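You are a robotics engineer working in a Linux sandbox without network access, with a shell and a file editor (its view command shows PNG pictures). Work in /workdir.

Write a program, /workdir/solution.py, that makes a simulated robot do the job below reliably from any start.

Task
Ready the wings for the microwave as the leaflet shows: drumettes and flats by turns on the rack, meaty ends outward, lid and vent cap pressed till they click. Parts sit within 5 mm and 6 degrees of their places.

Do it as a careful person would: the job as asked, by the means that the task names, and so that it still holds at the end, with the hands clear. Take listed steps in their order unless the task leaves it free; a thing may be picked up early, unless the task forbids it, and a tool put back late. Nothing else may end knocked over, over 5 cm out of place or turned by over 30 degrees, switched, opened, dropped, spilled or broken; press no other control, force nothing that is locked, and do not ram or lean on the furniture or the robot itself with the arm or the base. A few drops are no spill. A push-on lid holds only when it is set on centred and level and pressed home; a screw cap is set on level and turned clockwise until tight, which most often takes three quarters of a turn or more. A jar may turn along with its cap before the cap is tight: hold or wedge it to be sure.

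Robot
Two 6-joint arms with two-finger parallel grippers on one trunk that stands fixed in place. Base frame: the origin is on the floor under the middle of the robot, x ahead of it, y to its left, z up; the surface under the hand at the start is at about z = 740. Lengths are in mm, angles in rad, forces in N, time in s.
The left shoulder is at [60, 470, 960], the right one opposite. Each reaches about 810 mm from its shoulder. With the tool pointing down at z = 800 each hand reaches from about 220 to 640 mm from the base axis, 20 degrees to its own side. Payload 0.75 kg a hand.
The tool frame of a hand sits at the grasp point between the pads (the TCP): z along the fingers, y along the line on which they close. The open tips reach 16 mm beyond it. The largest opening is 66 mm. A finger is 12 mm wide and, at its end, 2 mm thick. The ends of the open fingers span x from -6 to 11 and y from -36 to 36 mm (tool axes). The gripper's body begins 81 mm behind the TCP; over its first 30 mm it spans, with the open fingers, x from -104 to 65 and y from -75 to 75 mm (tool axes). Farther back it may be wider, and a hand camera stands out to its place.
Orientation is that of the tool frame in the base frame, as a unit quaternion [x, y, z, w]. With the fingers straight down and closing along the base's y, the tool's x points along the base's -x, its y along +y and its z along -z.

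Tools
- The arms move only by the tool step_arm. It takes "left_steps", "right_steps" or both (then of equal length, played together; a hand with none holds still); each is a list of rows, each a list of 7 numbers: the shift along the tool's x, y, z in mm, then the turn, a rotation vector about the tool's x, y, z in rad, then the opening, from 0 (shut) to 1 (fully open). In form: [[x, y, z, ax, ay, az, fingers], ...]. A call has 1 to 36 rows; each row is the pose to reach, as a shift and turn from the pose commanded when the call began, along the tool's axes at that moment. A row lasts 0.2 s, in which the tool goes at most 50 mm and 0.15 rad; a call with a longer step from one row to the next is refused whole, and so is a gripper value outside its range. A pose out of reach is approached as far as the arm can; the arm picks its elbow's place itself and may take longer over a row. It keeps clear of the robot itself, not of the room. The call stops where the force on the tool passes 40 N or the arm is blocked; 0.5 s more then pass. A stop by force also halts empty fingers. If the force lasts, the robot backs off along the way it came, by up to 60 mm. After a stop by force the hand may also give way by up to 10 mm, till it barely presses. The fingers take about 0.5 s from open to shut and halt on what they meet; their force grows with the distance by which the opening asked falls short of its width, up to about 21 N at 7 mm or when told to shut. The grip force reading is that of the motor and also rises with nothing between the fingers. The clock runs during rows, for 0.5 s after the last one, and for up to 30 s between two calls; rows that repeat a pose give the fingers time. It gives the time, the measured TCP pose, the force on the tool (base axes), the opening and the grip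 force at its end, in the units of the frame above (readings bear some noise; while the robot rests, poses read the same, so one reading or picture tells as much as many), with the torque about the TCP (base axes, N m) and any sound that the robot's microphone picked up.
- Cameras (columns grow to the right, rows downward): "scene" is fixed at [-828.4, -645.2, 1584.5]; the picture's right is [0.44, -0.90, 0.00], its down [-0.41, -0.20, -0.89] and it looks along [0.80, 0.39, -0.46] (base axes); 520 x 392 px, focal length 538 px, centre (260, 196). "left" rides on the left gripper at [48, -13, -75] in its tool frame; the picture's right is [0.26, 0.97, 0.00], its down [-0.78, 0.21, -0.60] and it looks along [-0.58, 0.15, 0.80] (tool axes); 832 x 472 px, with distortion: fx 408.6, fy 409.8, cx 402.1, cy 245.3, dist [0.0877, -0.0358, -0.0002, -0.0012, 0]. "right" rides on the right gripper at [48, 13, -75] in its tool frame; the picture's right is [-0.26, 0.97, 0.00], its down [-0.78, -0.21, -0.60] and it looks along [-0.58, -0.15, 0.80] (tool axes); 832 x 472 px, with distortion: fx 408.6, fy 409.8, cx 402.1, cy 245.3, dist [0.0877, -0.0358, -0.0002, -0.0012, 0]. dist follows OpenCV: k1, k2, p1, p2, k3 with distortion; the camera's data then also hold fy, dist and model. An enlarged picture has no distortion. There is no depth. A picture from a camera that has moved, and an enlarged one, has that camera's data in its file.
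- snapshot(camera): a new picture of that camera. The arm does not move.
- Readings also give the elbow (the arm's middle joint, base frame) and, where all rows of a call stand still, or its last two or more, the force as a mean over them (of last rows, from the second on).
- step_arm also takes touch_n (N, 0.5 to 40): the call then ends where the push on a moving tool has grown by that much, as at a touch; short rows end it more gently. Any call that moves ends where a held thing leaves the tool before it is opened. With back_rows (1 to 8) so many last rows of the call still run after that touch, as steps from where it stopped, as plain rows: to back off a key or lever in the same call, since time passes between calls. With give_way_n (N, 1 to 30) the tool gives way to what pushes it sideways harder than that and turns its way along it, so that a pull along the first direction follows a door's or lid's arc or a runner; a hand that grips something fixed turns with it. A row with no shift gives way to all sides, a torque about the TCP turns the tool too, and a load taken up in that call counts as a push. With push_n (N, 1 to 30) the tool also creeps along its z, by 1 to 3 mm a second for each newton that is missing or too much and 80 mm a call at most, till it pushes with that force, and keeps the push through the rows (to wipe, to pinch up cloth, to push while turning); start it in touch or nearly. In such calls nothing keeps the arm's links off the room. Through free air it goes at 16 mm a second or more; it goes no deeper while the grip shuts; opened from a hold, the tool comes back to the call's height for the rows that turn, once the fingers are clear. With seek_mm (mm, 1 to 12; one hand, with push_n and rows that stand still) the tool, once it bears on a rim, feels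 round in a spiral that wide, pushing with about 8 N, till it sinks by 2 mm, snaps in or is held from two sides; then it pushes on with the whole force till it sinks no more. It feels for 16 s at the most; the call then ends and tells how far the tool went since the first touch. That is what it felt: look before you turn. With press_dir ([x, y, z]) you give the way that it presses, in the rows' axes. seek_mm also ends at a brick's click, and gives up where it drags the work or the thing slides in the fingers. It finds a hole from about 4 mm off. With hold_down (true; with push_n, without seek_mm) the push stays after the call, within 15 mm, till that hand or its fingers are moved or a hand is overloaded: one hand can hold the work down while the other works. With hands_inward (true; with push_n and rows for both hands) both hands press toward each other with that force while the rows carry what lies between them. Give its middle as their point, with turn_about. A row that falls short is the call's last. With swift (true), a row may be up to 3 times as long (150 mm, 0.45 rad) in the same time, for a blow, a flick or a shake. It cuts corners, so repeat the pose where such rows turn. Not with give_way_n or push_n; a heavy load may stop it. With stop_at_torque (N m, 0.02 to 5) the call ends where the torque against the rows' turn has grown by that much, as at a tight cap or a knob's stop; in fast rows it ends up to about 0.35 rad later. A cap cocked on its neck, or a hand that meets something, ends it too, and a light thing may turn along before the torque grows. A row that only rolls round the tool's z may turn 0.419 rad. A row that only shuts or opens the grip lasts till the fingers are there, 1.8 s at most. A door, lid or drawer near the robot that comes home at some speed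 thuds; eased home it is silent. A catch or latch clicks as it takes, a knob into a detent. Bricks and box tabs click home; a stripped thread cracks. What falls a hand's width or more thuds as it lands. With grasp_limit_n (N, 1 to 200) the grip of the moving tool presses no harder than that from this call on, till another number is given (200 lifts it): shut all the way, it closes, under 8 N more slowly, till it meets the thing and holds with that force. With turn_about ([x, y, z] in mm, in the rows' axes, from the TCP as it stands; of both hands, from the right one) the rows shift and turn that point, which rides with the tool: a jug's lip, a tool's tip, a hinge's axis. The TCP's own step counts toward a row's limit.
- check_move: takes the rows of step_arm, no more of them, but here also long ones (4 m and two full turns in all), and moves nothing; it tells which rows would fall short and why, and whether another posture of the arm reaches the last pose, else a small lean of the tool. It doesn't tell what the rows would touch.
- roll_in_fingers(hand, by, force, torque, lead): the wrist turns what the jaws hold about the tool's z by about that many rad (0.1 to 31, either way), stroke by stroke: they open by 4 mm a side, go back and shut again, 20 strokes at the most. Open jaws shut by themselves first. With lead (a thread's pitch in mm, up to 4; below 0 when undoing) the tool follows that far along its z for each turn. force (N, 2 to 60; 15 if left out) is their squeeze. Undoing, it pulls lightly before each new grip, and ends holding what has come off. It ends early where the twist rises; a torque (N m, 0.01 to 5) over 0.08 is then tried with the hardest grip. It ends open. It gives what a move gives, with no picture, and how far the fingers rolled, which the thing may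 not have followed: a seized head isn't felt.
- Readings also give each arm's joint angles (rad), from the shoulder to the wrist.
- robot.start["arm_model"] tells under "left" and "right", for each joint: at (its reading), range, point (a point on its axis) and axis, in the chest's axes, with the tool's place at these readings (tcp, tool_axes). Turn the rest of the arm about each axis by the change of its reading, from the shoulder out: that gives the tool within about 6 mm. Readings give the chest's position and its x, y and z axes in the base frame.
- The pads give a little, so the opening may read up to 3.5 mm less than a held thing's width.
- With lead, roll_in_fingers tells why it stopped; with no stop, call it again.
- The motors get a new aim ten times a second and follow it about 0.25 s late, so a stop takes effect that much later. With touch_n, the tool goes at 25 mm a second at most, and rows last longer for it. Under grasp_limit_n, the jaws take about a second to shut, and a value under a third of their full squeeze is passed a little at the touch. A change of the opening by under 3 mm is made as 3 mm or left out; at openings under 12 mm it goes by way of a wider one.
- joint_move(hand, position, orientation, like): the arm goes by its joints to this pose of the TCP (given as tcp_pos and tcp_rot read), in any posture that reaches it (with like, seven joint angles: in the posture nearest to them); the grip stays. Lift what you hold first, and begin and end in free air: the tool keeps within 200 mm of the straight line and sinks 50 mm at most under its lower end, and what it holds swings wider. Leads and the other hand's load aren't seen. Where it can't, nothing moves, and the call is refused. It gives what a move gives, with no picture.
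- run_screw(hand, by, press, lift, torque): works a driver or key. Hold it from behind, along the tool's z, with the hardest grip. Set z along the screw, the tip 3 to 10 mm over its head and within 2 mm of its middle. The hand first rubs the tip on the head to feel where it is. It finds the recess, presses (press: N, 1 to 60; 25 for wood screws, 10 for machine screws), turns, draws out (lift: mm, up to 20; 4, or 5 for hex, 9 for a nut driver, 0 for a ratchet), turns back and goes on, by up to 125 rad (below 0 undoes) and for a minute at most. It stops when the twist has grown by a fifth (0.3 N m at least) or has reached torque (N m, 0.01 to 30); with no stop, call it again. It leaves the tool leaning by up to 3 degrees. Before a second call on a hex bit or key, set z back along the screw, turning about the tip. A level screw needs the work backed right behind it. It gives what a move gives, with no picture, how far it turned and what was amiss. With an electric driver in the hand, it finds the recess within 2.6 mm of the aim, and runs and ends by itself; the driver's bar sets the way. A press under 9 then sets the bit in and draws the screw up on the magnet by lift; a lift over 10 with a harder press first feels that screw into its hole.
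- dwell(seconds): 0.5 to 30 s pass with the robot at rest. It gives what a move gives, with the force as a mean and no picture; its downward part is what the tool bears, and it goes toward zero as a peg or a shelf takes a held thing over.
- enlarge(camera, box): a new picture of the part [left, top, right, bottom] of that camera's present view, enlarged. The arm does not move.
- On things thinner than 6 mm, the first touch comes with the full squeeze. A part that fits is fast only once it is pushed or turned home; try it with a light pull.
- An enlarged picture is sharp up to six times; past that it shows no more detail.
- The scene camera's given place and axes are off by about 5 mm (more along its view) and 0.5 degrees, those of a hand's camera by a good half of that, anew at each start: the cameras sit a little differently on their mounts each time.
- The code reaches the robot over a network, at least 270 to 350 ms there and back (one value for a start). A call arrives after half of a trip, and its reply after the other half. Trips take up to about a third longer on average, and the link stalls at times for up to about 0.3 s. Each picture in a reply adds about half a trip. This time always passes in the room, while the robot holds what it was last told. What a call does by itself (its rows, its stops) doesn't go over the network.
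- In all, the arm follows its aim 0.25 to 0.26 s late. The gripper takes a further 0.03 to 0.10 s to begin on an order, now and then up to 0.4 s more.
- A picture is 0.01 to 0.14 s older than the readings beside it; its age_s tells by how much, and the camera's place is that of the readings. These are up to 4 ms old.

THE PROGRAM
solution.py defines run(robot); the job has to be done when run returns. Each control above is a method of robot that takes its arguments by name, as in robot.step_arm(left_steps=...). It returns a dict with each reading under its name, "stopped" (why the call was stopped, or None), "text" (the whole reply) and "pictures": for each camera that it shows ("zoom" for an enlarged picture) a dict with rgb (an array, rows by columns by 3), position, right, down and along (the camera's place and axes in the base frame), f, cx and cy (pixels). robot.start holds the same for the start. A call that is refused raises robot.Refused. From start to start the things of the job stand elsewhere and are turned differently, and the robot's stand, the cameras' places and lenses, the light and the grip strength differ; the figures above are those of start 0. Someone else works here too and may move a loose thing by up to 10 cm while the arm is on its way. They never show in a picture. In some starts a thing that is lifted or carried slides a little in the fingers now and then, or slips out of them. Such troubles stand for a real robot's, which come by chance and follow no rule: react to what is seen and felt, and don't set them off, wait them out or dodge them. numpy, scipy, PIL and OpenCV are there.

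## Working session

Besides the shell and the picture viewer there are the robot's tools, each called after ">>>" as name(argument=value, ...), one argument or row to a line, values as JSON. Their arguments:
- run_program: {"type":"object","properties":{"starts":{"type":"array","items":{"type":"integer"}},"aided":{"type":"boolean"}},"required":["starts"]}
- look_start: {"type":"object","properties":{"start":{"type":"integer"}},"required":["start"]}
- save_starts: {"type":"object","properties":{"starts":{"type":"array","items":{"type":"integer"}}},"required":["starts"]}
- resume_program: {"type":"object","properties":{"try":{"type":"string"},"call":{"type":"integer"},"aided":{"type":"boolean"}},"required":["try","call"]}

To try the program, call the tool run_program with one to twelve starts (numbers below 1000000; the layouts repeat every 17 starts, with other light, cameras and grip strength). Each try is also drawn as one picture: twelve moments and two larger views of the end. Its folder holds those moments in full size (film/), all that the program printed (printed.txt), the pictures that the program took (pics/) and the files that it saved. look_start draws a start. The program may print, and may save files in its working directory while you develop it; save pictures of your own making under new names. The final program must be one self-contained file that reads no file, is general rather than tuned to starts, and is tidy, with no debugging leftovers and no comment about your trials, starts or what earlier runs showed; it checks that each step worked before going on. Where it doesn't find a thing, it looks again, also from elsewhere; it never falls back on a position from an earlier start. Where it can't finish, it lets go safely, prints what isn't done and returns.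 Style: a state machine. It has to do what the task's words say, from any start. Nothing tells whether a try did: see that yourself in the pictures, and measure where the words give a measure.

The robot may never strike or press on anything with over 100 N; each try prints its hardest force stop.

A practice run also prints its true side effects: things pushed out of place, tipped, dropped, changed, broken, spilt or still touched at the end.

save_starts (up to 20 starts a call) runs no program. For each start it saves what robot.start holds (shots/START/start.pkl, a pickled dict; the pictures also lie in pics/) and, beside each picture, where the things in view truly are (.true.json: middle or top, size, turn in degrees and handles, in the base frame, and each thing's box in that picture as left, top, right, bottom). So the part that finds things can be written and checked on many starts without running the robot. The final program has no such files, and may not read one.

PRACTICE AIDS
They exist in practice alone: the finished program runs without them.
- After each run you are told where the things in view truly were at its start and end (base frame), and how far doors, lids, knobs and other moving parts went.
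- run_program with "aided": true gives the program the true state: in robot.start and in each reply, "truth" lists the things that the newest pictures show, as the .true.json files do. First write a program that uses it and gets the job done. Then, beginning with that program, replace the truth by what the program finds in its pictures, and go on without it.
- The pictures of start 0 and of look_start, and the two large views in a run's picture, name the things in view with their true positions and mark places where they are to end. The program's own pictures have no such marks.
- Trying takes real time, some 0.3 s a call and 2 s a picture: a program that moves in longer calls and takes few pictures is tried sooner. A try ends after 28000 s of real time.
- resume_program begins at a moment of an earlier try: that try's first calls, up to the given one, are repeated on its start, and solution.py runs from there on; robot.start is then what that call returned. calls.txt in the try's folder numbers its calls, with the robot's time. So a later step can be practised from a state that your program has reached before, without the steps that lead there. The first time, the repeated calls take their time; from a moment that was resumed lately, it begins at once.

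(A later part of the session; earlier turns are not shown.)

```bash
cd /workdir; cat src/i_hands.py src/j_job.py
```

```text
# ---------------------------------------------------------------- handling things

Plan = namedtuple("Plan", "cost arm tool")
# pose: of the part in the tool's frame; origin: where the part was taken; taken_at: the tool's pose in that frame.
Hold = namedtuple("Hold", "arm part pose origin taken_at")


def grips(part):
    """Tool poses, in the part's frame, in which the fingers can take it."""
    tilts = np.linspace(0, part.lean, 10)
    if part in MESHES:
        heading, outward, roll = options((0, np.pi), np.arange(-20, 31, 5) * DEG, np.arange(-8, 9, 4) * DEG)
        tilt = outward * np.cos(heading)
    else:
        heading, tilt, roll = options(np.arange(12) * np.pi / 6 if part is DISH else [0], tilts, [0])
    heights = part.tips + 9 * np.cos(tilt) + 6 * abs(np.sin(tilt)) + 12 * abs(np.sin(roll))
    pads = np.outer(heights, [0, 0, 1]) + [part.handle, 0, 0]
    return frame(hand_rotation(heading, tilt, roll), pads) @ level(*-PAD)


class Hands(Bench):
    """Picks parts up and sets them down."""
    LIFT = 25  # how far a part is moved straight up or down beyond its entry

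    def crowding(self, tools, part, place):
        """How deep the open hand would reach into the things around a part's place."""
        hand = np.vstack([*finger_bodies(part.width + 20), PALM])
        points = np.swapaxes(tools[..., :3, :3] @ hand.T, -1, -2) + tools[..., None, :3, 3]
        spared = [part] + (self.platter if apart(place, self.places[DISH]) < DISH.radius or part is DISH else [])
        depth = np.zeros(tools.shape[:-2])
        for other, pose in self.places.items():
            if other not in spared:
                inside = np.minimum(other.radius + 10 - norm(points[..., :2] - pose[:2, 3], axis=-1),
                                    pose[2, 3] + other.height + 6 - points[..., 2])
                depth = np.maximum(depth, inside.max(axis=-1))
        return depth

    def stances(self, arm, part, place, tools):
        """For tool poses in the frame of a part at a place: how each is best turned about it, and the cost."""
        spins = np.zeros((1, len(tools)))
        if part not in (DISH, *MESHES):
            spins = np.arange(-16, 16)[:, None] * np.pi / 16 + heading_of(arm.tool) - heading_of(place @ tools)
        poses = place @ frame(turn(2, spins), np.zeros(3)) @ tools
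        change = np.minimum(0.3, norm(poses[..., :3, :3] - arm.tool[:3, :3], axis=(-1, -2)))
        cost = np.maximum(arm.strain(poses), arm.strain(raised(poses, part.entry + self.LIFT)))
        cost += 0.3 * self.crowding(poses, part, place) + 0.4 * change
        return poses[cost.argmin(axis=0), np.arange(len(tools))], cost.min(axis=0)

    def plan(self, part, source, target, arms=None):
        """The easiest way to take a part from one place to another, with the tool's pose at the first."""
        tools, plans = grips(part), []
        for arm in arms or self.arms:
            (poses, here), (_, there) = (self.stances(arm, part, place, tools) for place in (source, target))
            cost = here + there + 1.5 * np.arccos(-tools[:, 2, 2].clip(-1, 1)) ** 2 + 3 * abs(tools[:, 2, 1])
            plans.append(Plan(cost.min(), arm, poses[cost.argmin()]))
        return min(plans, key=lambda plan: plan.cost)

    def approach(self, arm, part, source, target, locate):
        """Hover over a part till locate, given a view, finds it where the hand aims; gives it and the tool's pose."""
        aimed = None
        for _ in range(5):
            cost, _, tool = self.plan(part, source, target, [arm])
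            if not np.isfinite(cost):
                raise Setback(f"the {part.name} or its place is out of reach")
            if aimed is not None and alike(aimed, tool, 12, 0.2):
                return source, tool
            self.use(arm).travel(arm.aloft(raised(tool, 55) @ level(15, 0, 0), 0))
            aimed, source = tool, locate(arm.look())
            if source is None:
                break
        raise Setback(f"the {part.name} is no longer where it was")

    def reach(self, arm, tool, opening):
        arm.grip(opening)
        arm.move(raised(tool, self.LIFT), 15)
        arm.shift(tool[:3, 3])
        arm.settle(tool[:3, 3])

    def withdraw(self, arm, opening):
        arm.grip(min(FULL_OPENING, opening))
        arm.shift(arm.tool[:3, 3] + [0, 0, 35], stride=6)
        arm.grip(FULL_OPENING)
        self.stays.clear()

    def pick(self, arm, part, source, target, locate):
        source, tool = self.approach(arm, part, source, target, locate)
        self.reach(arm, tool, min(FULL_OPENING, part.width + 20))
        arm.grip(0, part.squeeze)
        if abs(arm.width + 1.5 - part.width) > 6:
            self.withdraw(arm, part.width + 20)
            raise Setback(f"the fingers missed the {part.name}")
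        pose = inv(arm.tool) @ source
        pose[1, 3] -= carry(pose, [part.handle, 0, part.tips + 9])[1]
        self.hold = Hold(arm, part, pose, source, inv(pose))
        self.look_in_hand(standing=True)
        arm.shift(arm.tool[:3, 3] + [0, 0, self.LIFT])
        self.places.pop(part, None)
        self.astray.discard(part)

    def look_in_hand(self, standing=False):
        """Check how the held part sits in the fingers; gives the view, with the part masked."""
        arm, part, pose, _, taken_at = self.hold
        if arm.width < part.width / 2:
            raise Setback(f"the {part.name} has slipped out")
        view = arm.look()
        firm = [3, 3, 0.2, 0.004, 0.004, 0.1] if standing else [0.3, 0.3, 0.3, 0.005, 0.005, 0.01]
        fast, slid = (fit_part(view, part, view.tool @ pose, spread, view.hidden)
                      for spread in (firm, [6, 6, 6, 0.15, 0.15, 0.15]))
        fit = slid if slid.share > fast.share + (0.22 if part in MESHES else 0.15) else fast
        if fit.share > 0.4 and (standing or fit is slid):
            self.hold = self.hold._replace(pose=inv(view.tool) @ fit.pose)
        slip = taken_at @ self.hold.pose
        if norm(slip[:3, 3]) > 12 or tilt_of(slip) > 20 * DEG:
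            raise Setback(f"the {part.name} has slid too far in the fingers")
        if part in MESHES:
            view.hide(carry(view.tool @ self.hold.pose, MESHES[part].reshape(-1, 3)), 8)
        elif part is not RACK:
            view.hide(part.hull(view.tool @ self.hold.pose), 6)
        return view

    def stance(self, target):
        """The tool's pose that has the held part at a place."""
        arm, part, pose = self.hold[:3]
        (tool,), (cost,) = self.stances(arm, part, target, inv(pose)[None])
        if not np.isfinite(cost):
            raise Setback(f"the place for the {part.name} is out of reach")
        return tool

    def bring(self, goal):
        """Take the held part to a tool pose, no higher than it takes to clear what stands near the way."""
        arm, part, pose = self.hold[:3]
        if alike(arm.tool, goal, 35, 0.3) and apart(arm.tool, goal) < 15:
            return arm.move(goal, 10)
        way = arm.linkage.forward(arm.linkage.way(arm.joints, arm.calibration.joints(goal), np.linspace(0, 1, 20)))
        tops = [place[2, 3] + other.height for other, place in self.places.items()
                if apart(way, place).min() < other.radius + part.radius + 45]
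        foot = max(tops + [WING["seat"] + DRUMETTE.height]) + 16
        arm.travel(goal, foot + goal[2, 3] - (goal @ pose)[2, 3], 30)

    def put(self, target, locate):
        """Set the held part down on its place, which locate finds anew in each view. The fingers keep their hold."""
        arm, part = self.hold.arm, self.hold.part
        height, low = part.entry + self.LIFT, part.entry + 4
        for _ in range(12):
            aimed = self.stance(target)
            self.bring(arm.aloft(raised(aimed, height), 0))
            seen = locate(self.look_in_hand())
            if seen is not None:
                target = seen
            elif height > low:
                height = min(height + 45, 130)
                continue
            goal = self.stance(target)
            if height > low or not alike(arm.tool, raised(goal, low), 7, 2 * DEG):
                height = low if alike(aimed, goal, 12, 0.2) else part.entry + self.LIFT
            elif self.lower(target, low):
                return
        raise Setback(f"the {part.name} does not find its place")

    def lower(self, target, height):
        """Let the held part down from straight above; if it lands on something higher, lift it again."""
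        arm, foot = self.hold.arm, self.hold.pose[:3, 3]
        arm.settle(target[:3, 3] + [0, 0, height], foot)
        arm.shift(target[:3, 3] + [0, 0, 0.7], foot, 2)
        if self.hold.part in MESHES:
            arm.settle(target[:3, 3] + [0, 0, 0.7], foot)
        self.look_in_hand()
        pose = arm.tool @ self.hold.pose
        if pose[2, 3] < target[2, 3] + 4 and tilt_of(pose) < 6 * DEG:
            return True
        arm.shift(target[:3, 3] + [0, 0, height], foot)
        return False

    def release(self):
        (arm, part, pose), self.hold = self.hold[:3], None
        if part not in MESHES:
            self.places[part] = arm.tool @ pose
        self.withdraw(arm, part.width + 13)

    def put_back(self):
        """Carry the held part, if it is still in the fingers, back to where it was taken."""
        arm, part, pose, origin, taken_at = self.hold
        self.park(self.other(arm))
        arm.grip(0, part.squeeze)
        if arm.width > part.width / 2:
            goal = origin @ taken_at
            foot = goal @ pose
            goal = raised(goal, max(-3, origin[2, 3] - foot[2, 3] + 0.6 * part.radius * np.sin(tilt_of(foot))))
            self.bring(arm.aloft(raised(goal, self.LIFT), 0))
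            arm.shift(goal[:3, 3])

    def let_go(self):
        """Put back what is held, or note where it fell, and open the hands."""
        if self.hold:
            part = self.hold.part
            for _ in range(3):
                with suppress(Setback):
                    self.put_back()
                    break
            self.release()
            if part not in MESHES:
                self.astray.add(part)
                self.places[part] = level(*self.places[part][:2, 3], TABLE)
        for arm in self.arms:
            if arm.opening < FULL_OPENING:
                self.withdraw(arm, arm.width + 13)

    def push_down(self, arm, part, forces):
        """Press on the middle of a part with the shut fingertips."""
        top = raised(self.places[part], part.height)
        tips = frame(hand_rotation(0.0, np.linspace(0, 15 * DEG, 4)), np.zeros(3)) @ level(*-TIPS)
        tools, cost = self.stances(arm, part, top, tips)
        if not np.isfinite(cost.min()):
            raise Setback(f"the {part.name} is out of reach")
        tool = tools[np.argmin(cost + np.arange(4) / 4)]
        self.use(arm).travel(raised(tool, 60))
        if not self.sight_platter(arm, arm.look()) or apart(self.places[part], top) > 10:
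            raise Setback(f"the {part.name} is no longer where it was")
        self.reach(arm, level(*(self.places[part] - top)[:2, 3], 5) @ tool, 0)
        arm.shift(arm.tool[:3, 3] - [0, 0, 5])
        arm.press(forces)
        self.withdraw(arm, 0)

    def witness(self):
        """Let the idle arm see where the dish stands, as the held rack hides it from the other."""
        watcher = self.other(self.hold.arm)
        for view in self.views(watcher, self.places[DISH][:3, 3], 400, tilt=0.2):
            view.hidden |= view.patches(["black"], 1)
            if self.sight_platter(watcher, view):
                return True
        return False

    def drag_ends(self, step):
        """The dish's poses, with x along the way, before and after it is drawn by a level step."""
        source = level(*self.places[DISH][:3, 3], np.arctan2(step[1], step[0]))
        return source, source @ level(norm(step) + 14, 0, 0)

    def drag(self, arm, step):
        """Draw the dish along the table with the shut fingers inside its wall."""
        source, target = self.drag_ends(step)

        def locate(view):
            if self.sight_platter(arm, view, 30, (DISH, RACK)) and apart(self.places[DISH], source) < 30:
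                return self.drag_ends(step)[0]
            return None

        source, tool = self.approach(arm, DISH, source, target, locate)
        self.reach(arm, tool, 0)
        arm.shift(tool[:3, 3] + (norm(step) + 14) * source[:3, 0], stride=8)
        self.places.update({part: level(*step, 0) @ self.places[part] for part in self.platter})
        arm.shift(arm.tool[:3, 3] - 10 * source[:3, 0])
        self.withdraw(arm, 0)


# ---------------------------------------------------------------- the job

class Job:
    """The state machine. Each state looks before it acts, so it can be run again after a setback."""
    SETBACKS = 7  # a state is given up after so many in a row
    TURNS = 120  # the job is given up when states have run so often
    BASES = {RACK: DISH, POT: RACK, LID: POT, COVER: DISH, CAP: COVER}
    # What shows the platter's place past a part.
    GUIDES = {RACK: [DISH], POT: [RACK, DISH], LID: [RACK, DISH], COVER: [LID], CAP: [COVER, LID]}
    FORCES = {LID: (10, 15, 20, 26), CAP: (13, 17, 21, 26)}

    def __init__(self, robot):
        self.hands = Hands(robot)
        self.states = [
            ("looking round", self.survey),
            ("dish in reach", self.place_dish),
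            ("rack in the dish", lambda: self.seat(RACK)),
            ("sauce pot in the hub", lambda: self.seat(POT)),
            ("lid clicked on", lambda: self.seat(LID)),
            ("dish in reach", self.place_dish),
            ("drumettes on the rack", lambda: self.lay(DRUMETTE)),
            ("flats on the rack", lambda: self.lay(FLAT)),
            ("cover on the dish", lambda: self.seat(COVER)),
            ("vent cap clicked on", lambda: self.seat(CAP))]
        self.latched = set()
        self.pan = None
        self.parity = self.corrections = 0

    def run(self):
        state = setbacks = 0
        for _ in range(self.TURNS):
            if state == len(self.states) or setbacks == self.SETBACKS:
                break
            name, step = self.states[state]
            try:
                self.hands.let_go()
                state, setbacks = state + step(), 0
            except Setback as setback:
                print(f"{name}: {setback}")
                setbacks += 1
        self.stand_clear()
        left_over = dict.fromkeys(name for name, _ in self.states[state:])
        print("Not done: " + ", ".join(left_over) if left_over else "The wings are ready for the microwave.")

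    def stand_clear(self):
        for _ in range(3):
            try:
                self.hands.let_go()
                for arm in self.hands.arms:
                    self.hands.park(arm)
                return
            except Setback as setback:
                print(f"standing clear: {setback}")

    # Each state gives True when it is done, and False when it has made headway and is to run again.

    def survey(self):
        hands = self.hands
        hands.calibrate(hands.left, RACK)
        hands.calibrate(hands.right, DISH)
        hands.align()
        for arm in (hands.right, hands.left):
            for view, middle in hands.sweep(arm):
                for part in self.BASES.keys() - hands.places.keys():
                    hands.sight(arm, view, part, middle, 330)
                if hands.places.keys() >= self.BASES.keys():
                    return True
        return True

    def place_dish(self):
        """Draw the dish to where both arms reach it."""
        hands = self.hands
        for _ in range(3):
            arm = hands.nearest_arm(hands.places[DISH])
            hands.find(DISH, arm)
            way = self.way_for_dish(arm)
            if not way:
                break
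            hands.drag(*way)
        hands.align()
        return True

    def awkwardness(self, points):
        """How far the arms would have to stretch to fill a dish that stands at each of these points."""
        wrists = np.array([circle(radius, 0, 16)[:, :2] for radius in (0, 75, 150)])  # as a hand leans over a bay
        ways = [points - arm.linkage.shoulder[:2] for arm in self.hands.arms]
        left, right = norm(ways, axis=-1)
        bays = norm(np.array(ways)[..., None, None, :] + wrists, axis=-1).min(axis=-2)
        farthest, shared = bays.min(axis=0).max(axis=-1), np.sort(bays.max(axis=0))[..., 4]
        beyond = np.maximum(0, [left - 560, right - 575, left - 680, right - 625, farthest - 560, shared - 600])
        return np.tensordot([0.5, 1, 2, 4, 5, 5], beyond, 1) / 20

    def way_for_dish(self, arm):
        """An arm and a step over free table that bring the dish to a clearly better place, if there are such."""
        hands = self.hands
        start = hands.places[DISH][:2, 3]
        if self.awkwardness(start) < 0.8:
            return None
        grid = plan_grid(start, 450, 5.0)
        room = hands.clearance(list(hands.views(arm, [330, start[1] / 2, TABLE], 450)), grid)
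        steps = grid[room > 140][:, :2] - start
        cells = ((np.linspace(0, 1, 30)[:, None, None] * steps + 450) / 5).round().astype(int)
        steps = steps[room[cells[..., 0], cells[..., 1]].min(axis=0) > min(132, room[90, 90] - 3)]
        gains = self.awkwardness(start) - self.awkwardness(start + steps) - norm(steps, axis=1) / 400
        for best in np.argsort(-gains)[:(gains > 0.9).sum():5]:
            plan = hands.plan(DISH, *hands.drag_ends(steps[best]))
            if plan.cost < 4:
                return plan.arm, steps[best]
        return None

    def seat_of(self, part):
        return level(*self.hands.places[self.BASES[part]][:2, 3], part.seat)

    def seat(self, part):
        """Put a round part on the platter, press it home if it latches, and check it."""
        hands = self.hands
        if part not in hands.platter:
            self.fetch(part)
        sits = self.sits(part)
        if sits and part in self.FORCES and part not in self.latched:
            arm, clicks = hands.right, hands.right.clicks
            hands.push_down(arm, part, self.FORCES[part])
            if arm.clicks > clicks:
                self.latched.add(part)
                return False
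        elif sits:
            return True
        hands.platter.remove(part)
        hands.astray.add(part)
        self.latched.discard(part)
        raise Setback(f"the {part.name} does not sit right")

    def sits(self, part):
        """Whether a part is seen level and centred on the platter."""
        hands, arm = self.hands, self.hands.right
        for view in hands.views(arm, self.seat_of(part)[:3, 3] + [0, 0, part.height / 2], 300, 4):
            if hands.sight_platter(arm, view, guides=self.GUIDES[part]):
                pose = hands.sight(arm, view, part, self.seat_of(part)[:3, 3], 15)
                if pose is not None and apart(pose, self.seat_of(part)) < 4.5:
                    return True
        return False

    def fetch(self, part):
        hands = self.hands
        hands.find(part)
        cost, arm, _ = hands.plan(part, hands.places[part], self.seat_of(part))
        if cost > 4 and LID not in hands.platter:
            self.place_dish()
            arm = hands.plan(part, hands.places[part], self.seat_of(part)).arm

        def locate_seat(view):
            seen = hands.witness() if part is RACK else hands.sight_platter(arm, view, guides=self.GUIDES[part])
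            return self.seat_of(part) if seen else None

        hands.pick(arm, part, hands.places[part], self.seat_of(part),
                   lambda view: hands.sight(arm, view, part, hands.places[part][:3, 3], 110))
        clicks = arm.clicks
        hands.put(self.seat_of(part), locate_seat)
        if part in self.FORCES and arm.clicks == clicks:
            arm.press(self.FORCES[part][:3])
        if arm.clicks > clicks:
            self.latched.add(part)
        hands.release()
        hands.places[part] = level(*hands.places[part][:2, 3], part.seat, yaw_of(hands.places[part]))
        hands.platter.append(part)

    def inspect(self, kind):
        """The rack's bays and the wings on the platter. Every bay must be seen, and what seems amiss from three sides."""
        hands = self.hands
        near = norm(hands.places[DISH][:2, 3] - hands.left.linkage.shoulder[:2]) < 620
        arm, sightings, result = hands.left if near else hands.right, [], None
        empty = np.zeros(len(BAYS), bool)
        for count, view in enumerate(hands.views(arm, hands.places[DISH][:3, 3] + [0, 0, 20], 320, 6, -0.35), 1):
            if not hands.sight_platter(arm, view, guides=[RACK]):
                continue
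            rack = hands.places[RACK]
            for part in (DISH, LID):
                hands.sight(arm, view, part, rack[:3, 3], 15)
            bays = [rack @ bay for bay in BAYS]
            sightings += [wing._replace(pose=inv(rack) @ wing.pose)
                          for wing in hands.wings_in(view, rack[:3, 3], 110, bays)]
            wings = [wing._replace(pose=rack @ wing.pose) for wing in consensus(sightings)]
            empty |= [seen_empty(view, bay) for bay in bays]
            if all(empty | [any(apart(bay, wing.pose) < 40 for wing in wings) for bay in bays]):
                result = bays, wings
                if count >= 3 or all(any(self.lies_in(wing, bay, kind) for bay in bays) for wing in wings):
                    break
        if result is None:
            hands.find(DISH)
            raise Setback("the wings on the rack are not clearly seen")
        return result

    def lies_in(self, wing, bay, kind):
        """Whether a wing may stay as it lies. The limits are tightest for the kind that is being laid."""
        slack = 1.0 if wing.kind is kind and self.corrections < 4 else 1.3
        return apart(wing.pose, bay) < 3.3 * slack and abs(wrap(yaw_of(wing.pose) - yaw_of(bay))) < 4 * DEG * slack

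    def lay(self, kind):
        """Lay one wing, or put one right. A wing for a bay that only the other arm reaches goes by way of a near one."""
        hands = self.hands
        bays, wings = self.inspect(kind)
        votes = Counter((int(np.argmin(apart(np.array(bays), wing.pose))) + (wing.kind is FLAT)) % 2 for wing in wings)
        if votes[1 - self.parity] > votes[self.parity] + 1:
            self.parity = 1 - self.parity
        own = {each: bays[(self.parity + (each is FLAT)) % 2::2] for each in GLAZES}

        def remoteness(pose):
            return norm(pose[:3, 3] - hands.left.linkage.shoulder)

        def free(some, mover=None):
            return sorted((bay for bay in some if all(apart(bay, w.pose) > 36 for w in wings if w is not mover)),
                          key=remoteness, reverse=True)

        for wing in wings:
            goals = free(own[wing.kind], wing)
            if goals and not any(self.lies_in(wing, bay, kind) for bay in own[wing.kind]):
                self.corrections += not any(self.lies_in(wing, bay, kind) for bay in bays)
                if self.corrections > 16:
                    raise Setback("the wings do not stay in their places")
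                goals.sort(key=lambda bay: (apart(bay, wing.pose) > 25, hands.plan(wing.kind, wing.pose, bay).cost > 4))
                return self.move_wing(wing, goals[0])
        if not free(own[kind]):
            return True
        goal = free(own[kind])[0]
        nearer = [wing for wing in wings if wing.kind is kind and remoteness(wing.pose) < remoteness(goal) - 10]
        moves = [(hands.plan(kind, wing.pose, goal).cost + 1.5, wing, goal) for wing in nearer]
        for wing in self.loose_wings(kind):
            for bay in free(bays):
                onward = 0 if bay is goal else hands.plan(kind, bay, goal).cost + 2.5
                if bay is goal or remoteness(bay) < remoteness(goal) - 20:
                    moves.append((hands.plan(kind, wing.pose, bay).cost + onward, wing, bay))
        cost, wing, bay = min(moves, key=lambda move: move[0])
        if not np.isfinite(cost):
            raise Setback(f"no {kind.name} can be brought to the rack")
        return self.move_wing(wing, bay)

    def loose_wings(self, kind):
        """Wings of a kind that lie in the pan, or else anywhere on the table."""
        hands = self.hands
        at_pan = [] if self.pan is None else ((view, self.pan) for view in hands.views(hands.left, self.pan, 330, 2))
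        for view, middle in itertools.chain(at_pan, hands.sweep(hands.left), hands.sweep(hands.right)):
            wings = [wing for wing in hands.wings_in(view, middle, 260)
                     if apart(wing.pose, hands.places[DISH]) > DISH.radius]
            if any(wing.kind is kind for wing in wings):
                self.pan = np.mean([wing.pose[:3, 3] for wing in wings], axis=0)
                return [wing for wing in wings if wing.kind is kind]
        raise Setback(f"no {kind.name} is to be seen")

    def move_wing(self, wing, goal):
        hands = self.hands
        arm, bay = hands.plan(wing.kind, wing.pose, goal).arm, inv(hands.places[RACK]) @ goal

        def locate_wing(view):
            seen = [w for w in hands.wings_in(view, wing.pose[:3, 3], 30, [wing.pose]) if w.kind is wing.kind]
            return min(seen, key=lambda w: apart(w.pose, wing.pose)).pose if seen else None

        def locate_bay(view):
            before = hands.places[DISH]
            seen = hands.sight_platter(arm, view, guides=(DISH, RACK, LID))
            if seen and apart(hands.places[DISH], before) > 8:
                seen = hands.sight(arm, view, RACK, hands.places[DISH][:3, 3], 15) is not None
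            return hands.places[RACK] @ bay if seen else None

        hands.pick(arm, wing.kind, wing.pose, goal, locate_wing)
        hands.put(goal, locate_bay)
        hands.release()
        return False


def run(robot):
    Job(robot).run()
```

```bash
cd /workdir; cat dev/z5.py; echo -----; cat dev/z6.py; echo -----; cat dev/w8.py; echo ----; cat dev/dv.py; echo ----; cat dev/wrap.py; echo ----; cat dev/z1.py; echo; cat dev/chk.py; ls runs
```

```text
def run(robot):
    r,J,H=restore(robot,'025_start22',409); out=open('trace.txt','w'); arm=H.right
    def P(*a): print(len(r.log)-1,'L%d'%(len(r.looks)-1),*a,file=out); out.flush()
    def tw(near):
        t=min((t for t in r.seen if 'drumette' in t['name'] or 'flat' in t['name']),key=lambda t:norm(np.array(t['centre'][:2])-near[:2])); return t
    def show(s): return [(round(x.lie.roll/DEG),round(float(x.share),2),*np.r_[x.pose[:2,3],np.degrees(yaw_of(x.pose))].round().tolist()) for x in s]
    S={}
    def locate(view):
        s=[x for x in H.wings_in(view,S['w'].pose[:3,3],30,[S['w'].pose]) if x.kind is S['w'].kind]
        P('  hover',show(s)); return s[0].pose if s else S['w'].pose
    def survey(kind,n=3):
        ws=[]
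        for view in H.views(arm,spot[:3,3]+[0,0,15],220,n):
            s=[x for x in H.wings_in(view,spot[:3,3],70) if x.kind is kind]; ws+=s; t=tw(spot[:3,3]); P('  view',show(s))
        P('NOW',kind.name,t['centre'],t['yaw'],t['tilt']); S['w']=max(ws,key=lambda x:x.share); return t['tilt']
    def flick(path):
        w=S['w']; side=np.sign(w.lie.roll)
        H.pick(arm,w.lie,w.pose,spot,locate); H.put(spot,lambda v:spot)
        place=arm.tool@H.hold.pose; H.hold=None; arm.grip(66)
        tip=TIPS.copy(); tip[1]=-side*33*np.sign(arm.tool[:3,1]@place[:3,1])
        for y,z in path:
            g=carry(spot,[w.kind.handle,side*y,z]); arm.shift(g,tip,3); arm.look(); t=tw(spot[:3,3])
            P('   ',y,z,(carry(arm.tool,tip)-g).round(1),t['centre'],t['yaw'],t['tilt'])
        H.withdraw(arm,66); return survey(w.kind)
    def twist(side,a,b):
        w=S['w']; H.pick(arm,w.lie,w.pose,spot,locate); H.put(spot,lambda v:spot); H.release()
        axis=spot@level(w.kind.handle,0,16)
        ts=[[axis@frame(turn(0,-side*x*DEG)@hand_rotation(h),np.zeros(3))@level(0,0,4)@level(*-TIPS) for x in (-a,b)] for h in (0,np.pi)]
        t0,t1=min(ts,key=lambda t:arm.strain(np.array(t)).sum()); P('strain',arm.strain(np.array([t0,t1])))
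        arm.travel(raised(t0,60)); arm.grip(48); arm.move(t0@level(0,0,-30),15); arm.shift(t0[:3,3]); arm.settle(t0[:3,3]); arm.grip(0,5); arm.look(); t=tw(spot[:3,3]); P('gripped',arm.width,t['centre'],t['tilt'],gap(t0,arm.tool)[3:]/DEG)
        arm.shift(t0[:3,3]+[0,0,25]); arm.move(raised(t1,25)); arm.shift(t1[:3,3]+[0,0,6]); arm.settle(t1[:3,3]+[0,0,6]); arm.look(); t=tw(spot[:3,3]); P('turned',arm.width,t['centre'],t['tilt'],gap(t1,arm.tool)[3:]/DEG)
        arm.grip(arm.width+11); arm.look(); t=tw(spot[:3,3]); P('opened',t['centre'],t['tilt']); arm.shift(carry(arm.tool,[0,0,-35])); arm.grip(66); return survey(w.kind)
    try:
        spot=level(375,-275,TABLE,0.55)
        bays,wings=J.inspect(DRUMETTE); P(show(wings)); S['w']=wings[0]
        A=((-20,21),(-10,25),(0,27.5),(10,29),(22,30)); B=((-20,19),(-10,22),(0,24),(10,25),(22,26))
        for side,a,b in ((1,25,40),(-1,25,40),(0,0,0)):
            if S['w'].lie.roll and flick(A)>20 and flick(B)>20: twist(np.sign(S['w'].lie.roll),25,45)
            if side: twist(side,a,b)
    except Exception: _tb.print_exc()
    finally: r.save()
-----
def run(robot):
    r,J,H=restore(robot,'025_start33',329); out=open('trace.txt','w'); arm=H.left
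    def P(*a): print(len(r.log)-1,'L%d'%(len(r.looks)-1),*a,file=out); out.flush()
    def tw(near):
        t=min((t for t in r.seen if 'drumette' in t['name'] or 'flat' in t['name']),key=lambda t:norm(np.array(t['centre'][:2])-near[:2])); return t
    S={}; J.pan=np.array([320,325,744.])
    def twist(kind,side,a,b):
        t=tw(spot[:3,3]); axis=level(*(t['centre'][:2]+S['off']),TABLE,np.radians(t['yaw']))@level(kind.handle,0,15.5); end=spot@level(kind.handle,0,15.5)
        ts=[[x@frame(turn(0,-side*y*DEG)@hand_rotation(h),np.zeros(3))@level(0,0,4)@level(*-TIPS) for x,y in ((axis,-a),(end,b))] for h in (0,np.pi)]
        t0,t1=min(ts,key=lambda t:arm.strain(np.array(t)).sum()); P('strain',arm.strain(np.array([t0,t1])))
        arm.travel(raised(t0,60)); arm.grip(48); arm.move(t0@level(0,0,-30),15); arm.shift(t0[:3,3]); arm.settle(t0[:3,3]); arm.grip(0,5); w=arm.width
        arm.shift(t0[:3,3]+[0,0,20]); arm.move(raised(t1,20)); arm.shift(t1[:3,3]+[0,0,5]); arm.look(); t=tw(spot[:3,3]); P('turned',w,arm.width,t['centre'],t['tilt'],gap(t1,arm.tool)/np.repeat([1,DEG],3))
        arm.grip(arm.width+11); arm.shift(carry(arm.tool,[0,0,-35])); arm.grip(66)
        n=len(r.looks)
        for view in H.views(arm,spot[:3,3]+[0,0,15],190,5,0.0): t=tw(spot[:3,3])
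        P('NOW',kind.name,side,n,len(r.looks),t['centre'],t['yaw'],t['tilt']); return t['tilt']
    try:
        for kind,spot in ((FLAT,level(535,300,TABLE,-0.35)),(DRUMETTE,level(535,300,TABLE,-0.35))):
            w=min(J.loose_wings(kind),key=lambda w:-apart(w.pose,spot)); t=tw(w.pose[:3,3]); S['off']=w.pose[:2,3]-t['centre'][:2]; P(S['off']); home=w.pose
            H.pick(arm,kind,w.pose,spot,lambda v:min(H.wings_in(v,w.pose[:3,3],30,[w.pose]),key=lambda x:apart(x.pose,w.pose)).pose); H.put(spot,lambda v:spot); H.release(); arm.look()
            for side,a,b in ((1,25,30),(-1,25,30)):
                for k in range(8):
                    if twist(kind,side,a,b)<5 and k>1: break
            t=tw(spot[:3,3]); p=level(*(t['centre'][:2]+S['off']),TABLE,np.radians(t['yaw']))
            H.pick(arm,kind,p,home,lambda v:p); arm.move(raised(arm.tool,50)); arm.move(raised(home@inv(H.hold.pose),60)); arm.shift(arm.tool[:3,3]-[0,0,57]); H.release()
    except Exception: _tb.print_exc()
    finally: r.save()
-----
# upright wings in logged runs: share, errors, best rolled share, fill
exec(open('/workdir/dev/dv.py').read())
rows=[]
def fill(v,lie,pose):
    m=cv2.erode(v.outline(carry(pose,MESHES[lie][2:12].reshape(-1,3))),np.ones((3,3)))&(1-v.hidden)
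    return (v.cues[GLAZES[kind]][m>0]>0).mean() if m.sum() else 0
for run in sys.argv[1:]:
    R=Run(run)
    for i in range(0,len(R),2):
        v=R.view(i)
        if v.width<60 or not v.truth or any(t['name']=='splash cover' and t['centre'][2]>795 for t in v.truth): continue
        for t in v.truth:
            kind=DRUMETTE if 'drumette' in t['name'] else FLAT if 'wing flat' in t['name'] else None
            if kind is None or t['tilt']>3: continue
            P=level(*t['centre'][:2],t['foot_top_z'][0],t['yaw']*DEG)
            if not v.shows(v.project(carry(P,BACK))).all(): continue
            gs=[g for g in wing_guesses(v,kind,P[:3,3],25,744)]
            if not gs: continue
            g=[raised(p,P[2,3]-744) for p in gs[0]]
            fs=sorted((fit_part(v,kind,p,[6,6,1.5,.03,.03,.25],v.hidden) for p in g),key=lambda f:f.share); f=fs[1]; p=set_down(v,kind,f.pose,P[2,3])
            rows.append([kind is FLAT,P[2,3],norm(v.eye-P[:3,3]),f.share,f.share-fs[0].share,*gap(P,p)[[0,1]],np.degrees(wrap(yaw_of(p)-yaw_of(P))),fill(v,kind,p),i,f.count])
A=np.array(rows)
for k in (0,1):
  for z in (744,749):
    for lo,hi in ((0,220),(220,400),(400,900)):
        m=A[(A[:,0]==k)&(abs(A[:,1]-z)<2)&(A[:,2]>lo)&(A[:,2]<=hi)]
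        if len(m): ok=abs(m[:,7])<30; print(k,z,lo,len(m),'share',np.percentile(m[:,3],[2,10,50]),'sure',np.percentile(m[:,4],[2,10,50]),'flips',(~ok).sum(),'yaw %.1f+-%.1f'%(m[ok,7].mean(),m[ok,7].std()),'fill',np.percentile(m[:,8],[0,2,10,50]))
----
import pickle,glob,json,sys,os
src=''.join(open(f).read() for f in sorted(glob.glob('/workdir/src/[a-z]_*.py')))
open('/tmp/lib_all.py','w').write(src)
exec(compile(src,'/tmp/lib_all.py','exec'))
from PIL import Image
np.set_printoptions(precision=2, suppress=True, linewidth=170)
def tcp(r,h): return frame(Rotation.from_quat(r[h+'_tcp_rot']).as_matrix(),r[h+'_tcp_pos'])
def oldlog(run):
    L=pickle.load(open('/workdir/runs/'+run+'/log.pkl','rb')); out=[]; last=None
    for n,k,r in L:
        if 'left_tcp_pos' in r: last=r
        for c,p in r['pictures'].items():
            out.append(dict(pic=p,kind=c,cam=k['camera'] if c=='zoom' else c,read=last,truth=r.get('truth')))
    return L[0][2],out
def dots(im,uv,col=(255,0,255),s=1,r=1):
    for u in uv:
        if 0<=u[0]<im.shape[1]/s and 0<=u[1]<im.shape[0]/s:
            c=(int(round((u[0]+.5)*s-.5)),int(round((u[1]+.5)*s-.5)))
            if r: cv2.circle(im,c,r,col,-1)
            else: im[min(c[1],im.shape[0]-1),min(c[0],im.shape[1]-1)]=col
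def sheet(ims,cols,scale=1.,out='/tmp/a.png'):
    ims=[cv2.resize(np.ascontiguousarray(i),None,fx=scale,fy=scale,interpolation=cv2.INTER_AREA) for i in ims]
    h=max(i.shape[0] for i in ims); w=max(i.shape[1] for i in ims)
    W=np.zeros((h*((len(ims)+cols-1)//cols),w*cols,3),np.uint8)
    for k,i in enumerate(ims): W[k//cols*h:k//cols*h+i.shape[0],k%cols*w:k%cols*w+i.shape[1]]=i
    Image.fromarray(W).save(out)
class Run:
    """pictures of a logged run"""
    def __init__(s,run):
        s.dir=glob.glob('/workdir/runs/'+run+'*')[0] if not os.path.isdir('/workdir/runs/'+run) else '/workdir/runs/'+run
        s.log,s.looks=pickle.load(open(s.dir+'/log.pkl','rb')); s.start=s.log[0][2]
        s.files=[f for f in sorted(glob.glob(s.dir+'/pics/*.png'),key=lambda f:int(os.path.basename(f).split('_')[0])) if not os.path.basename(f).startswith('000')]
        s.files=s.files[len(s.files)-len(s.looks):]; s.cal={}
        for h in ('left','right'):
            s.cal[h]=Calibration(Linkage(s.start,h),inv(tcp(s.start,h))@camera_pose(s.start['pictures'][h]))
    def __len__(s): return len(s.looks)
    def view(s,i,final=False):
        l=s.looks[i]; h=l['side']; c=s.cal[h]; src=[x for x in s.looks if x['side']==h][-1] if final else l
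        c.error,c.doubt,c.swing=src['error'],src['doubt'],src.get('swing',0.); r=s.log[l['call']][2]
        p=dict(r['pictures'][h]); p['rgb']=np.array(Image.open(s.files[i]).convert('RGB'))
        v=c.view(p,l['width']); v.truth=r.get('truth'); v.side=h; v.call=l['call']; v.width=l['width']; return v
def overlay(v,part,pose,hidden,reach=3,gamma=0.6):
    im=(255*(v.rgb/255.)**gamma).astype(np.uint8)
    im[hidden>0]=im[hidden>0]//2+np.array([0,0,50],np.uint8)
    local,normal,found,good=trace(v,pose,part.edges(carry(inv(pose),v.eye)),reach,hidden)
    px=v.project(carry(pose,local)); miss=((found-px)*normal).sum(1)
    ok=good&(abs(miss)<1.2*max(1,part.roughness*v.focal[0]/norm(pose[:3,3]-v.eye)/1.2))
    dots(im,px[ok],(0,255,0),r=1); dots(im,px[good&~ok],(255,255,0),r=1); dots(im,px[~good],(255,0,0),r=1)
    return im
----


# ======== dev only
import pickle as _pk, time as _tm, traceback as _tb
np.set_printoptions(precision=2, suppress=True, linewidth=170)
class Logged:
    def __init__(s, robot):
        s._r=robot; s.start=robot.start; s.Refused=robot.Refused; s.log=[('start',None,s._strip(robot.start))]; s.truth={}; s.looks=[]; s.seen=[]
        s._truth(robot.start)
    def _strip(s,r):
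        d={k:v for k,v in r.items() if k!='pictures'}
        d['pictures']={c:{k:v for k,v in p.items() if k!='rgb'} for c,p in r.get('pictures',{}).items()}
        return d
    def _truth(s,r):
        if r.get('truth') is not None: s.seen=r['truth']; s.truth.update({t['name']:t for t in r['truth']})
    def __getattr__(s,name):
        def call(**k):
            try: r=getattr(s._r,name)(**k)
            except s.Refused as e:
                s.log.append((name,k,{'refused':str(e),'pictures':{}})); raise
            s.log.append((name,k,s._strip(r))); s._truth(r); return r
        return call
    def save(s): _pk.dump((s.log,s.looks),open('log.pkl','wb'))
def odd(reply):
    return [x for x in reply['text'].split('\n') if not x.startswith(('left_','right_','clock','chest','left joints','right joints','head '))]
NAMES={'dish':'round baking dish','rack':'crisping rack','pot':'sauce pot','lid':'sauce pot lid','cap':'vent cap','cover':'splash cover','drumette':'barbecue drumette','flat':'honey wing flat'}
UN=np.repeat([DEG,1,DEG,1,DEG],[6,3,3,1,2])
def spy(cls,name,fn):
    f=getattr(cls,name)
    def g(*a,**k):
        r=f(*a,**k); fn(r,*a,**k); return r
    setattr(cls,name,g)
def tru(r,part,near=None):
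    ts=[t for t in r.seen if t['name']==NAMES[part.name]] or ([r.truth[NAMES[part.name]]] if NAMES[part.name] in r.truth and near is None else [])
    if not ts: return None
    t=ts[0] if near is None else min(ts,key=lambda t:norm(np.array(t['centre'][:2])-near[:2]))
    return np.array([*t['centre'][:2],t['foot_top_z'][0],t['yaw'],t['tilt']])
def watch(r):
    def rec(v,arm): r.looks.append(dict(call=len(r.log)-1,side=arm.side,error=arm.calibration.error.copy(),doubt=arm.calibration.doubt.copy(),swing=arm.calibration.swing,width=arm.width)); v.n=len(r.looks)-1
    spy(Arm,'look',rec)
def restore(robot,run,call):
    """a Job as it was in an earlier aided run"""
    log,looks=_pk.load(open('/workdir/runs/'+run+'/log.pkl','rb')); now=robot.start
    r=Logged(robot); r.start=log[0][2]; r.log[0]=log[0]; watch(r); J=Job(r); H=J.hands
    cur=r.dwell(seconds=.5)
    for a in H.arms:
        l=[x for x in looks if x['side']==a.side and x['call']<=call][-1]; c=a.calibration
        c.error,c.doubt,c.swing=l['error'],l['doubt'],l['swing']; c.sightings=[None]*9; a.take_in(cur); a.command=a.reading; a.get_in_step()
    H.learn=lambda arm,view,part,fit,foot,u:fit.pose
    T={}
    for n,k,x in log[:call]: T.update({t['name']:t for t in x.get('truth') or []})
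    for p in (DISH,RACK,POT,LID,COVER,CAP):
        t=T[NAMES[p.name]]; H.places[p]=level(*t['centre'][:2],t['foot_top_z'][0],np.radians(t['yaw']))
        if p is not DISH and apart(H.places[p],H.places[DISH])<20: H.platter.append(p); H.places[p][2,3]=p.seat
    return r,J,H
----
def tline(r,part,pose):
    t=tru(r,part,pose[:3,3]) if part in MESHES else tru(r,part)
    if t is None: return 'no truth'
    return 'err %s yaw %.1f tilt %.1f/%.0f'%((pose[:3,3]-t[:3]).round(1),np.degrees(wrap(yaw_of(pose)-np.radians(t[3]),2*np.pi if part in MESHES else np.pi/4)),np.degrees(tilt_of(pose)),t[4])
_run=run
def run(robot):
    r=Logged(robot); watch(r); J=Job(r); H=J.hands; out=open('trace.txt','w'); last={}
    def P(*a): print(len(r.log)-1,'L%d'%(len(r.looks)-1),*a,file=out); out.flush()
    g=globals(); f0=g['fit_part']
    def fp(view,part,*a,**k):
        f=f0(view,part,*a,**k); last.setdefault('fits',[]).append('%.2f/%d'%(f.share,f.count)); return f
    g['fit_part']=fp
    def fits(): return ' '.join(last.pop('fits',[]))
    spy(Bench,'sight',lambda res,s,arm,view,part,near,span:P('  sight',arm.side,part.name,None if res is None else '%s %s'%(res[:3,3].round(1),tline(r,part,res)),fits()))
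    spy(Bench,'wings_in',lambda res,s,*a:(fits(),[P('  wing',w.kind.name,w.pose[:3,3].round(1),tline(r,w.kind,w.pose),'sure %.2f'%w.sure) for w in res]))
    spy(Hands,'look_in_hand',lambda res,s,**k:P('  held',s.hold.part.name,s.hold.pose[:3,3].round(1),(s.hold.arm.tool@s.hold.pose)[:3,3].round(1),tline(r,s.hold.part,s.hold.arm.tool@s.hold.pose),fits(),'w',s.hold.arm.width))
    spy(Hands,'approach',lambda res,s,arm,part,*a:P('approach',arm.side,part.name,'tool',res[1][:3,3].round(),'lean %.0f'%np.degrees(np.arccos(-res[1][2,2])),'q',arm.calibration.joints(res[1])))
    spy(Hands,'reach',lambda res,s,arm,tool,o:P(' reached',gap(tool,arm.tool)/[1,1,1,DEG,DEG,DEG]))
    spy(Hands,'lower',lambda res,s,t,h:P(' lowered',res,gap(t,s.hold.arm.tool@s.hold.pose)/[1,1,1,DEG,DEG,DEG],'q',s.hold.arm.joints,'F',s.hold.arm.reply[s.hold.arm.side+'_contact_force']))
    spy(Hands,'witness',lambda res,s:P('  witness',res,s.places[DISH][:3,3].round(1),tline(r,DISH,s.places[DISH]),fits()))
    spy(Bench,'align',lambda res,s:P('aligned',[np.degrees(a.calibration.swing).round(2) for a in s.arms]))
    spy(Hands,'drag',lambda res,s,arm,step:P('dragged',arm.side,step))
    spy(Arm,'press',lambda res,a,f:P(' pressed',a.clicks,[(np.round(x[2][a.side+'_contact_force']),np.round(x[2][a.side+'_tcp_pos'],1)) for x in r.log[-5:] if a.side+'_tcp_pos' in x[2]]))
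    spy(Arm,'take_in',lambda res,a,rep:[P('  !!',x) for x in odd(rep) if x and not x.startswith('stops so')])
    spy(Job,'move_wing',lambda res,s,w,goal:P('MOVED',w.kind.name,'corrections',s.corrections))
    def wrapstate(name,f):
        def h():
            P('STATE',name,'cpu %.0f'%_tm.process_time())
            try: return f()
            except Setback as e: P('SETBACK',e); raise
        return h
    J.states=[(n,wrapstate(n,f)) for n,f in J.states]
    try: J.run()
    except Exception: _tb.print_exc()
    finally: r.save(); print('calls',len(r.log),'looks',len(r.looks),'clock',H.left.reply['clock'],H.right.reply['clock'])

import pickle,glob,sys,numpy as np,re
def judge(T):
    g=lambda n:[t for t in T if t['name']==n]
    one=lambda n:g(n)[0] if g(n) else None
    rack,dish=one('crisping rack'),one('round baking dish'); s=''
    d=lambda a,b:'-' if a is None or b is None else '%.1f/z%d'%(np.hypot(*(np.array(a['centre'][:2])-b['centre'][:2])),a['centre'][2])
    s+='rack %s pot %s lid %s cover %s cap %s'%(d(rack,dish),d(one('sauce pot'),rack),d(one('sauce pot lid'),one('sauce pot')),d(one('splash cover'),dish),d(one('vent cap'),one('splash cover')))
    W=[]
    for n in ('barbecue drumette','honey wing flat'):
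        for t in g(n):
            v=np.array(t['centre'][:2])-rack['centre'][:2]; k=round((np.degrees(np.arctan2(v[1],v[0]))-rack['yaw'])/45); a=np.radians(rack['yaw']+45*k)
            W.append((k%8,n[0],np.hypot(*(v-71*np.array([np.cos(a),np.sin(a)]))),(t['yaw']-np.degrees(a))%360-180,t['centre'][2]))
    W.sort(); 
    return s+' | '+''.join(w[1] for w in W)+' '+''.join(str(w[0]) for w in W)+' off '+' '.join('%.1f'%w[2] for w in W)+' yaw '+' '.join('%d'%round(w[3]) for w in W)+' z '+','.join(sorted({'%d'%w[4] for w in W}))
if __name__=='__main__':
  for d in sorted(glob.glob('/workdir/runs/'+sys.argv[1]+'*')):
    log,looks=pickle.load(open(d+'/log.pkl','rb')); Ts=[r['truth'] for n,k,r in log if r.get('truth')]
    T={}; wings=[]
    for t in Ts:
        w=[x for x in t if 'wing flat' in x['name'] or 'drumette' in x['name']]
        if len(w)==8 and any(x['name']=='crisping rack' for x in t): wings=w; rack=[x for x in t if x['name']=='crisping rack'][0]
        T.update({x['name']:x for x in t if x not in w})
    print(d[-11:],judge(list(T.values())+wings))
002_start0
003_start7
004_start0
005_start16
006_start0
007_start0
007_start17
008_start16
008_start33
008_start50
009_start3
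009_start8
010_start16
010_start9
011_start0
012_start1
012_start5
013_start5
014_start2
015_start7
016_start7
016_start9
017_start0
018_start0
019_start0
020_start0
021_start1
021_start12
021_start14
021_start8
022_start14
022_start19
022_start20
022_start21
022_start22
022_start23
023_start20
023_start23
024_start21
024_start22
024_start24
024_start26
024_start27
024_start28
025_start22
025_start30
025_start32
025_start33
025_start39
025_start47
026_start33
027_start33
028_start22
029_start33
030_start33
```

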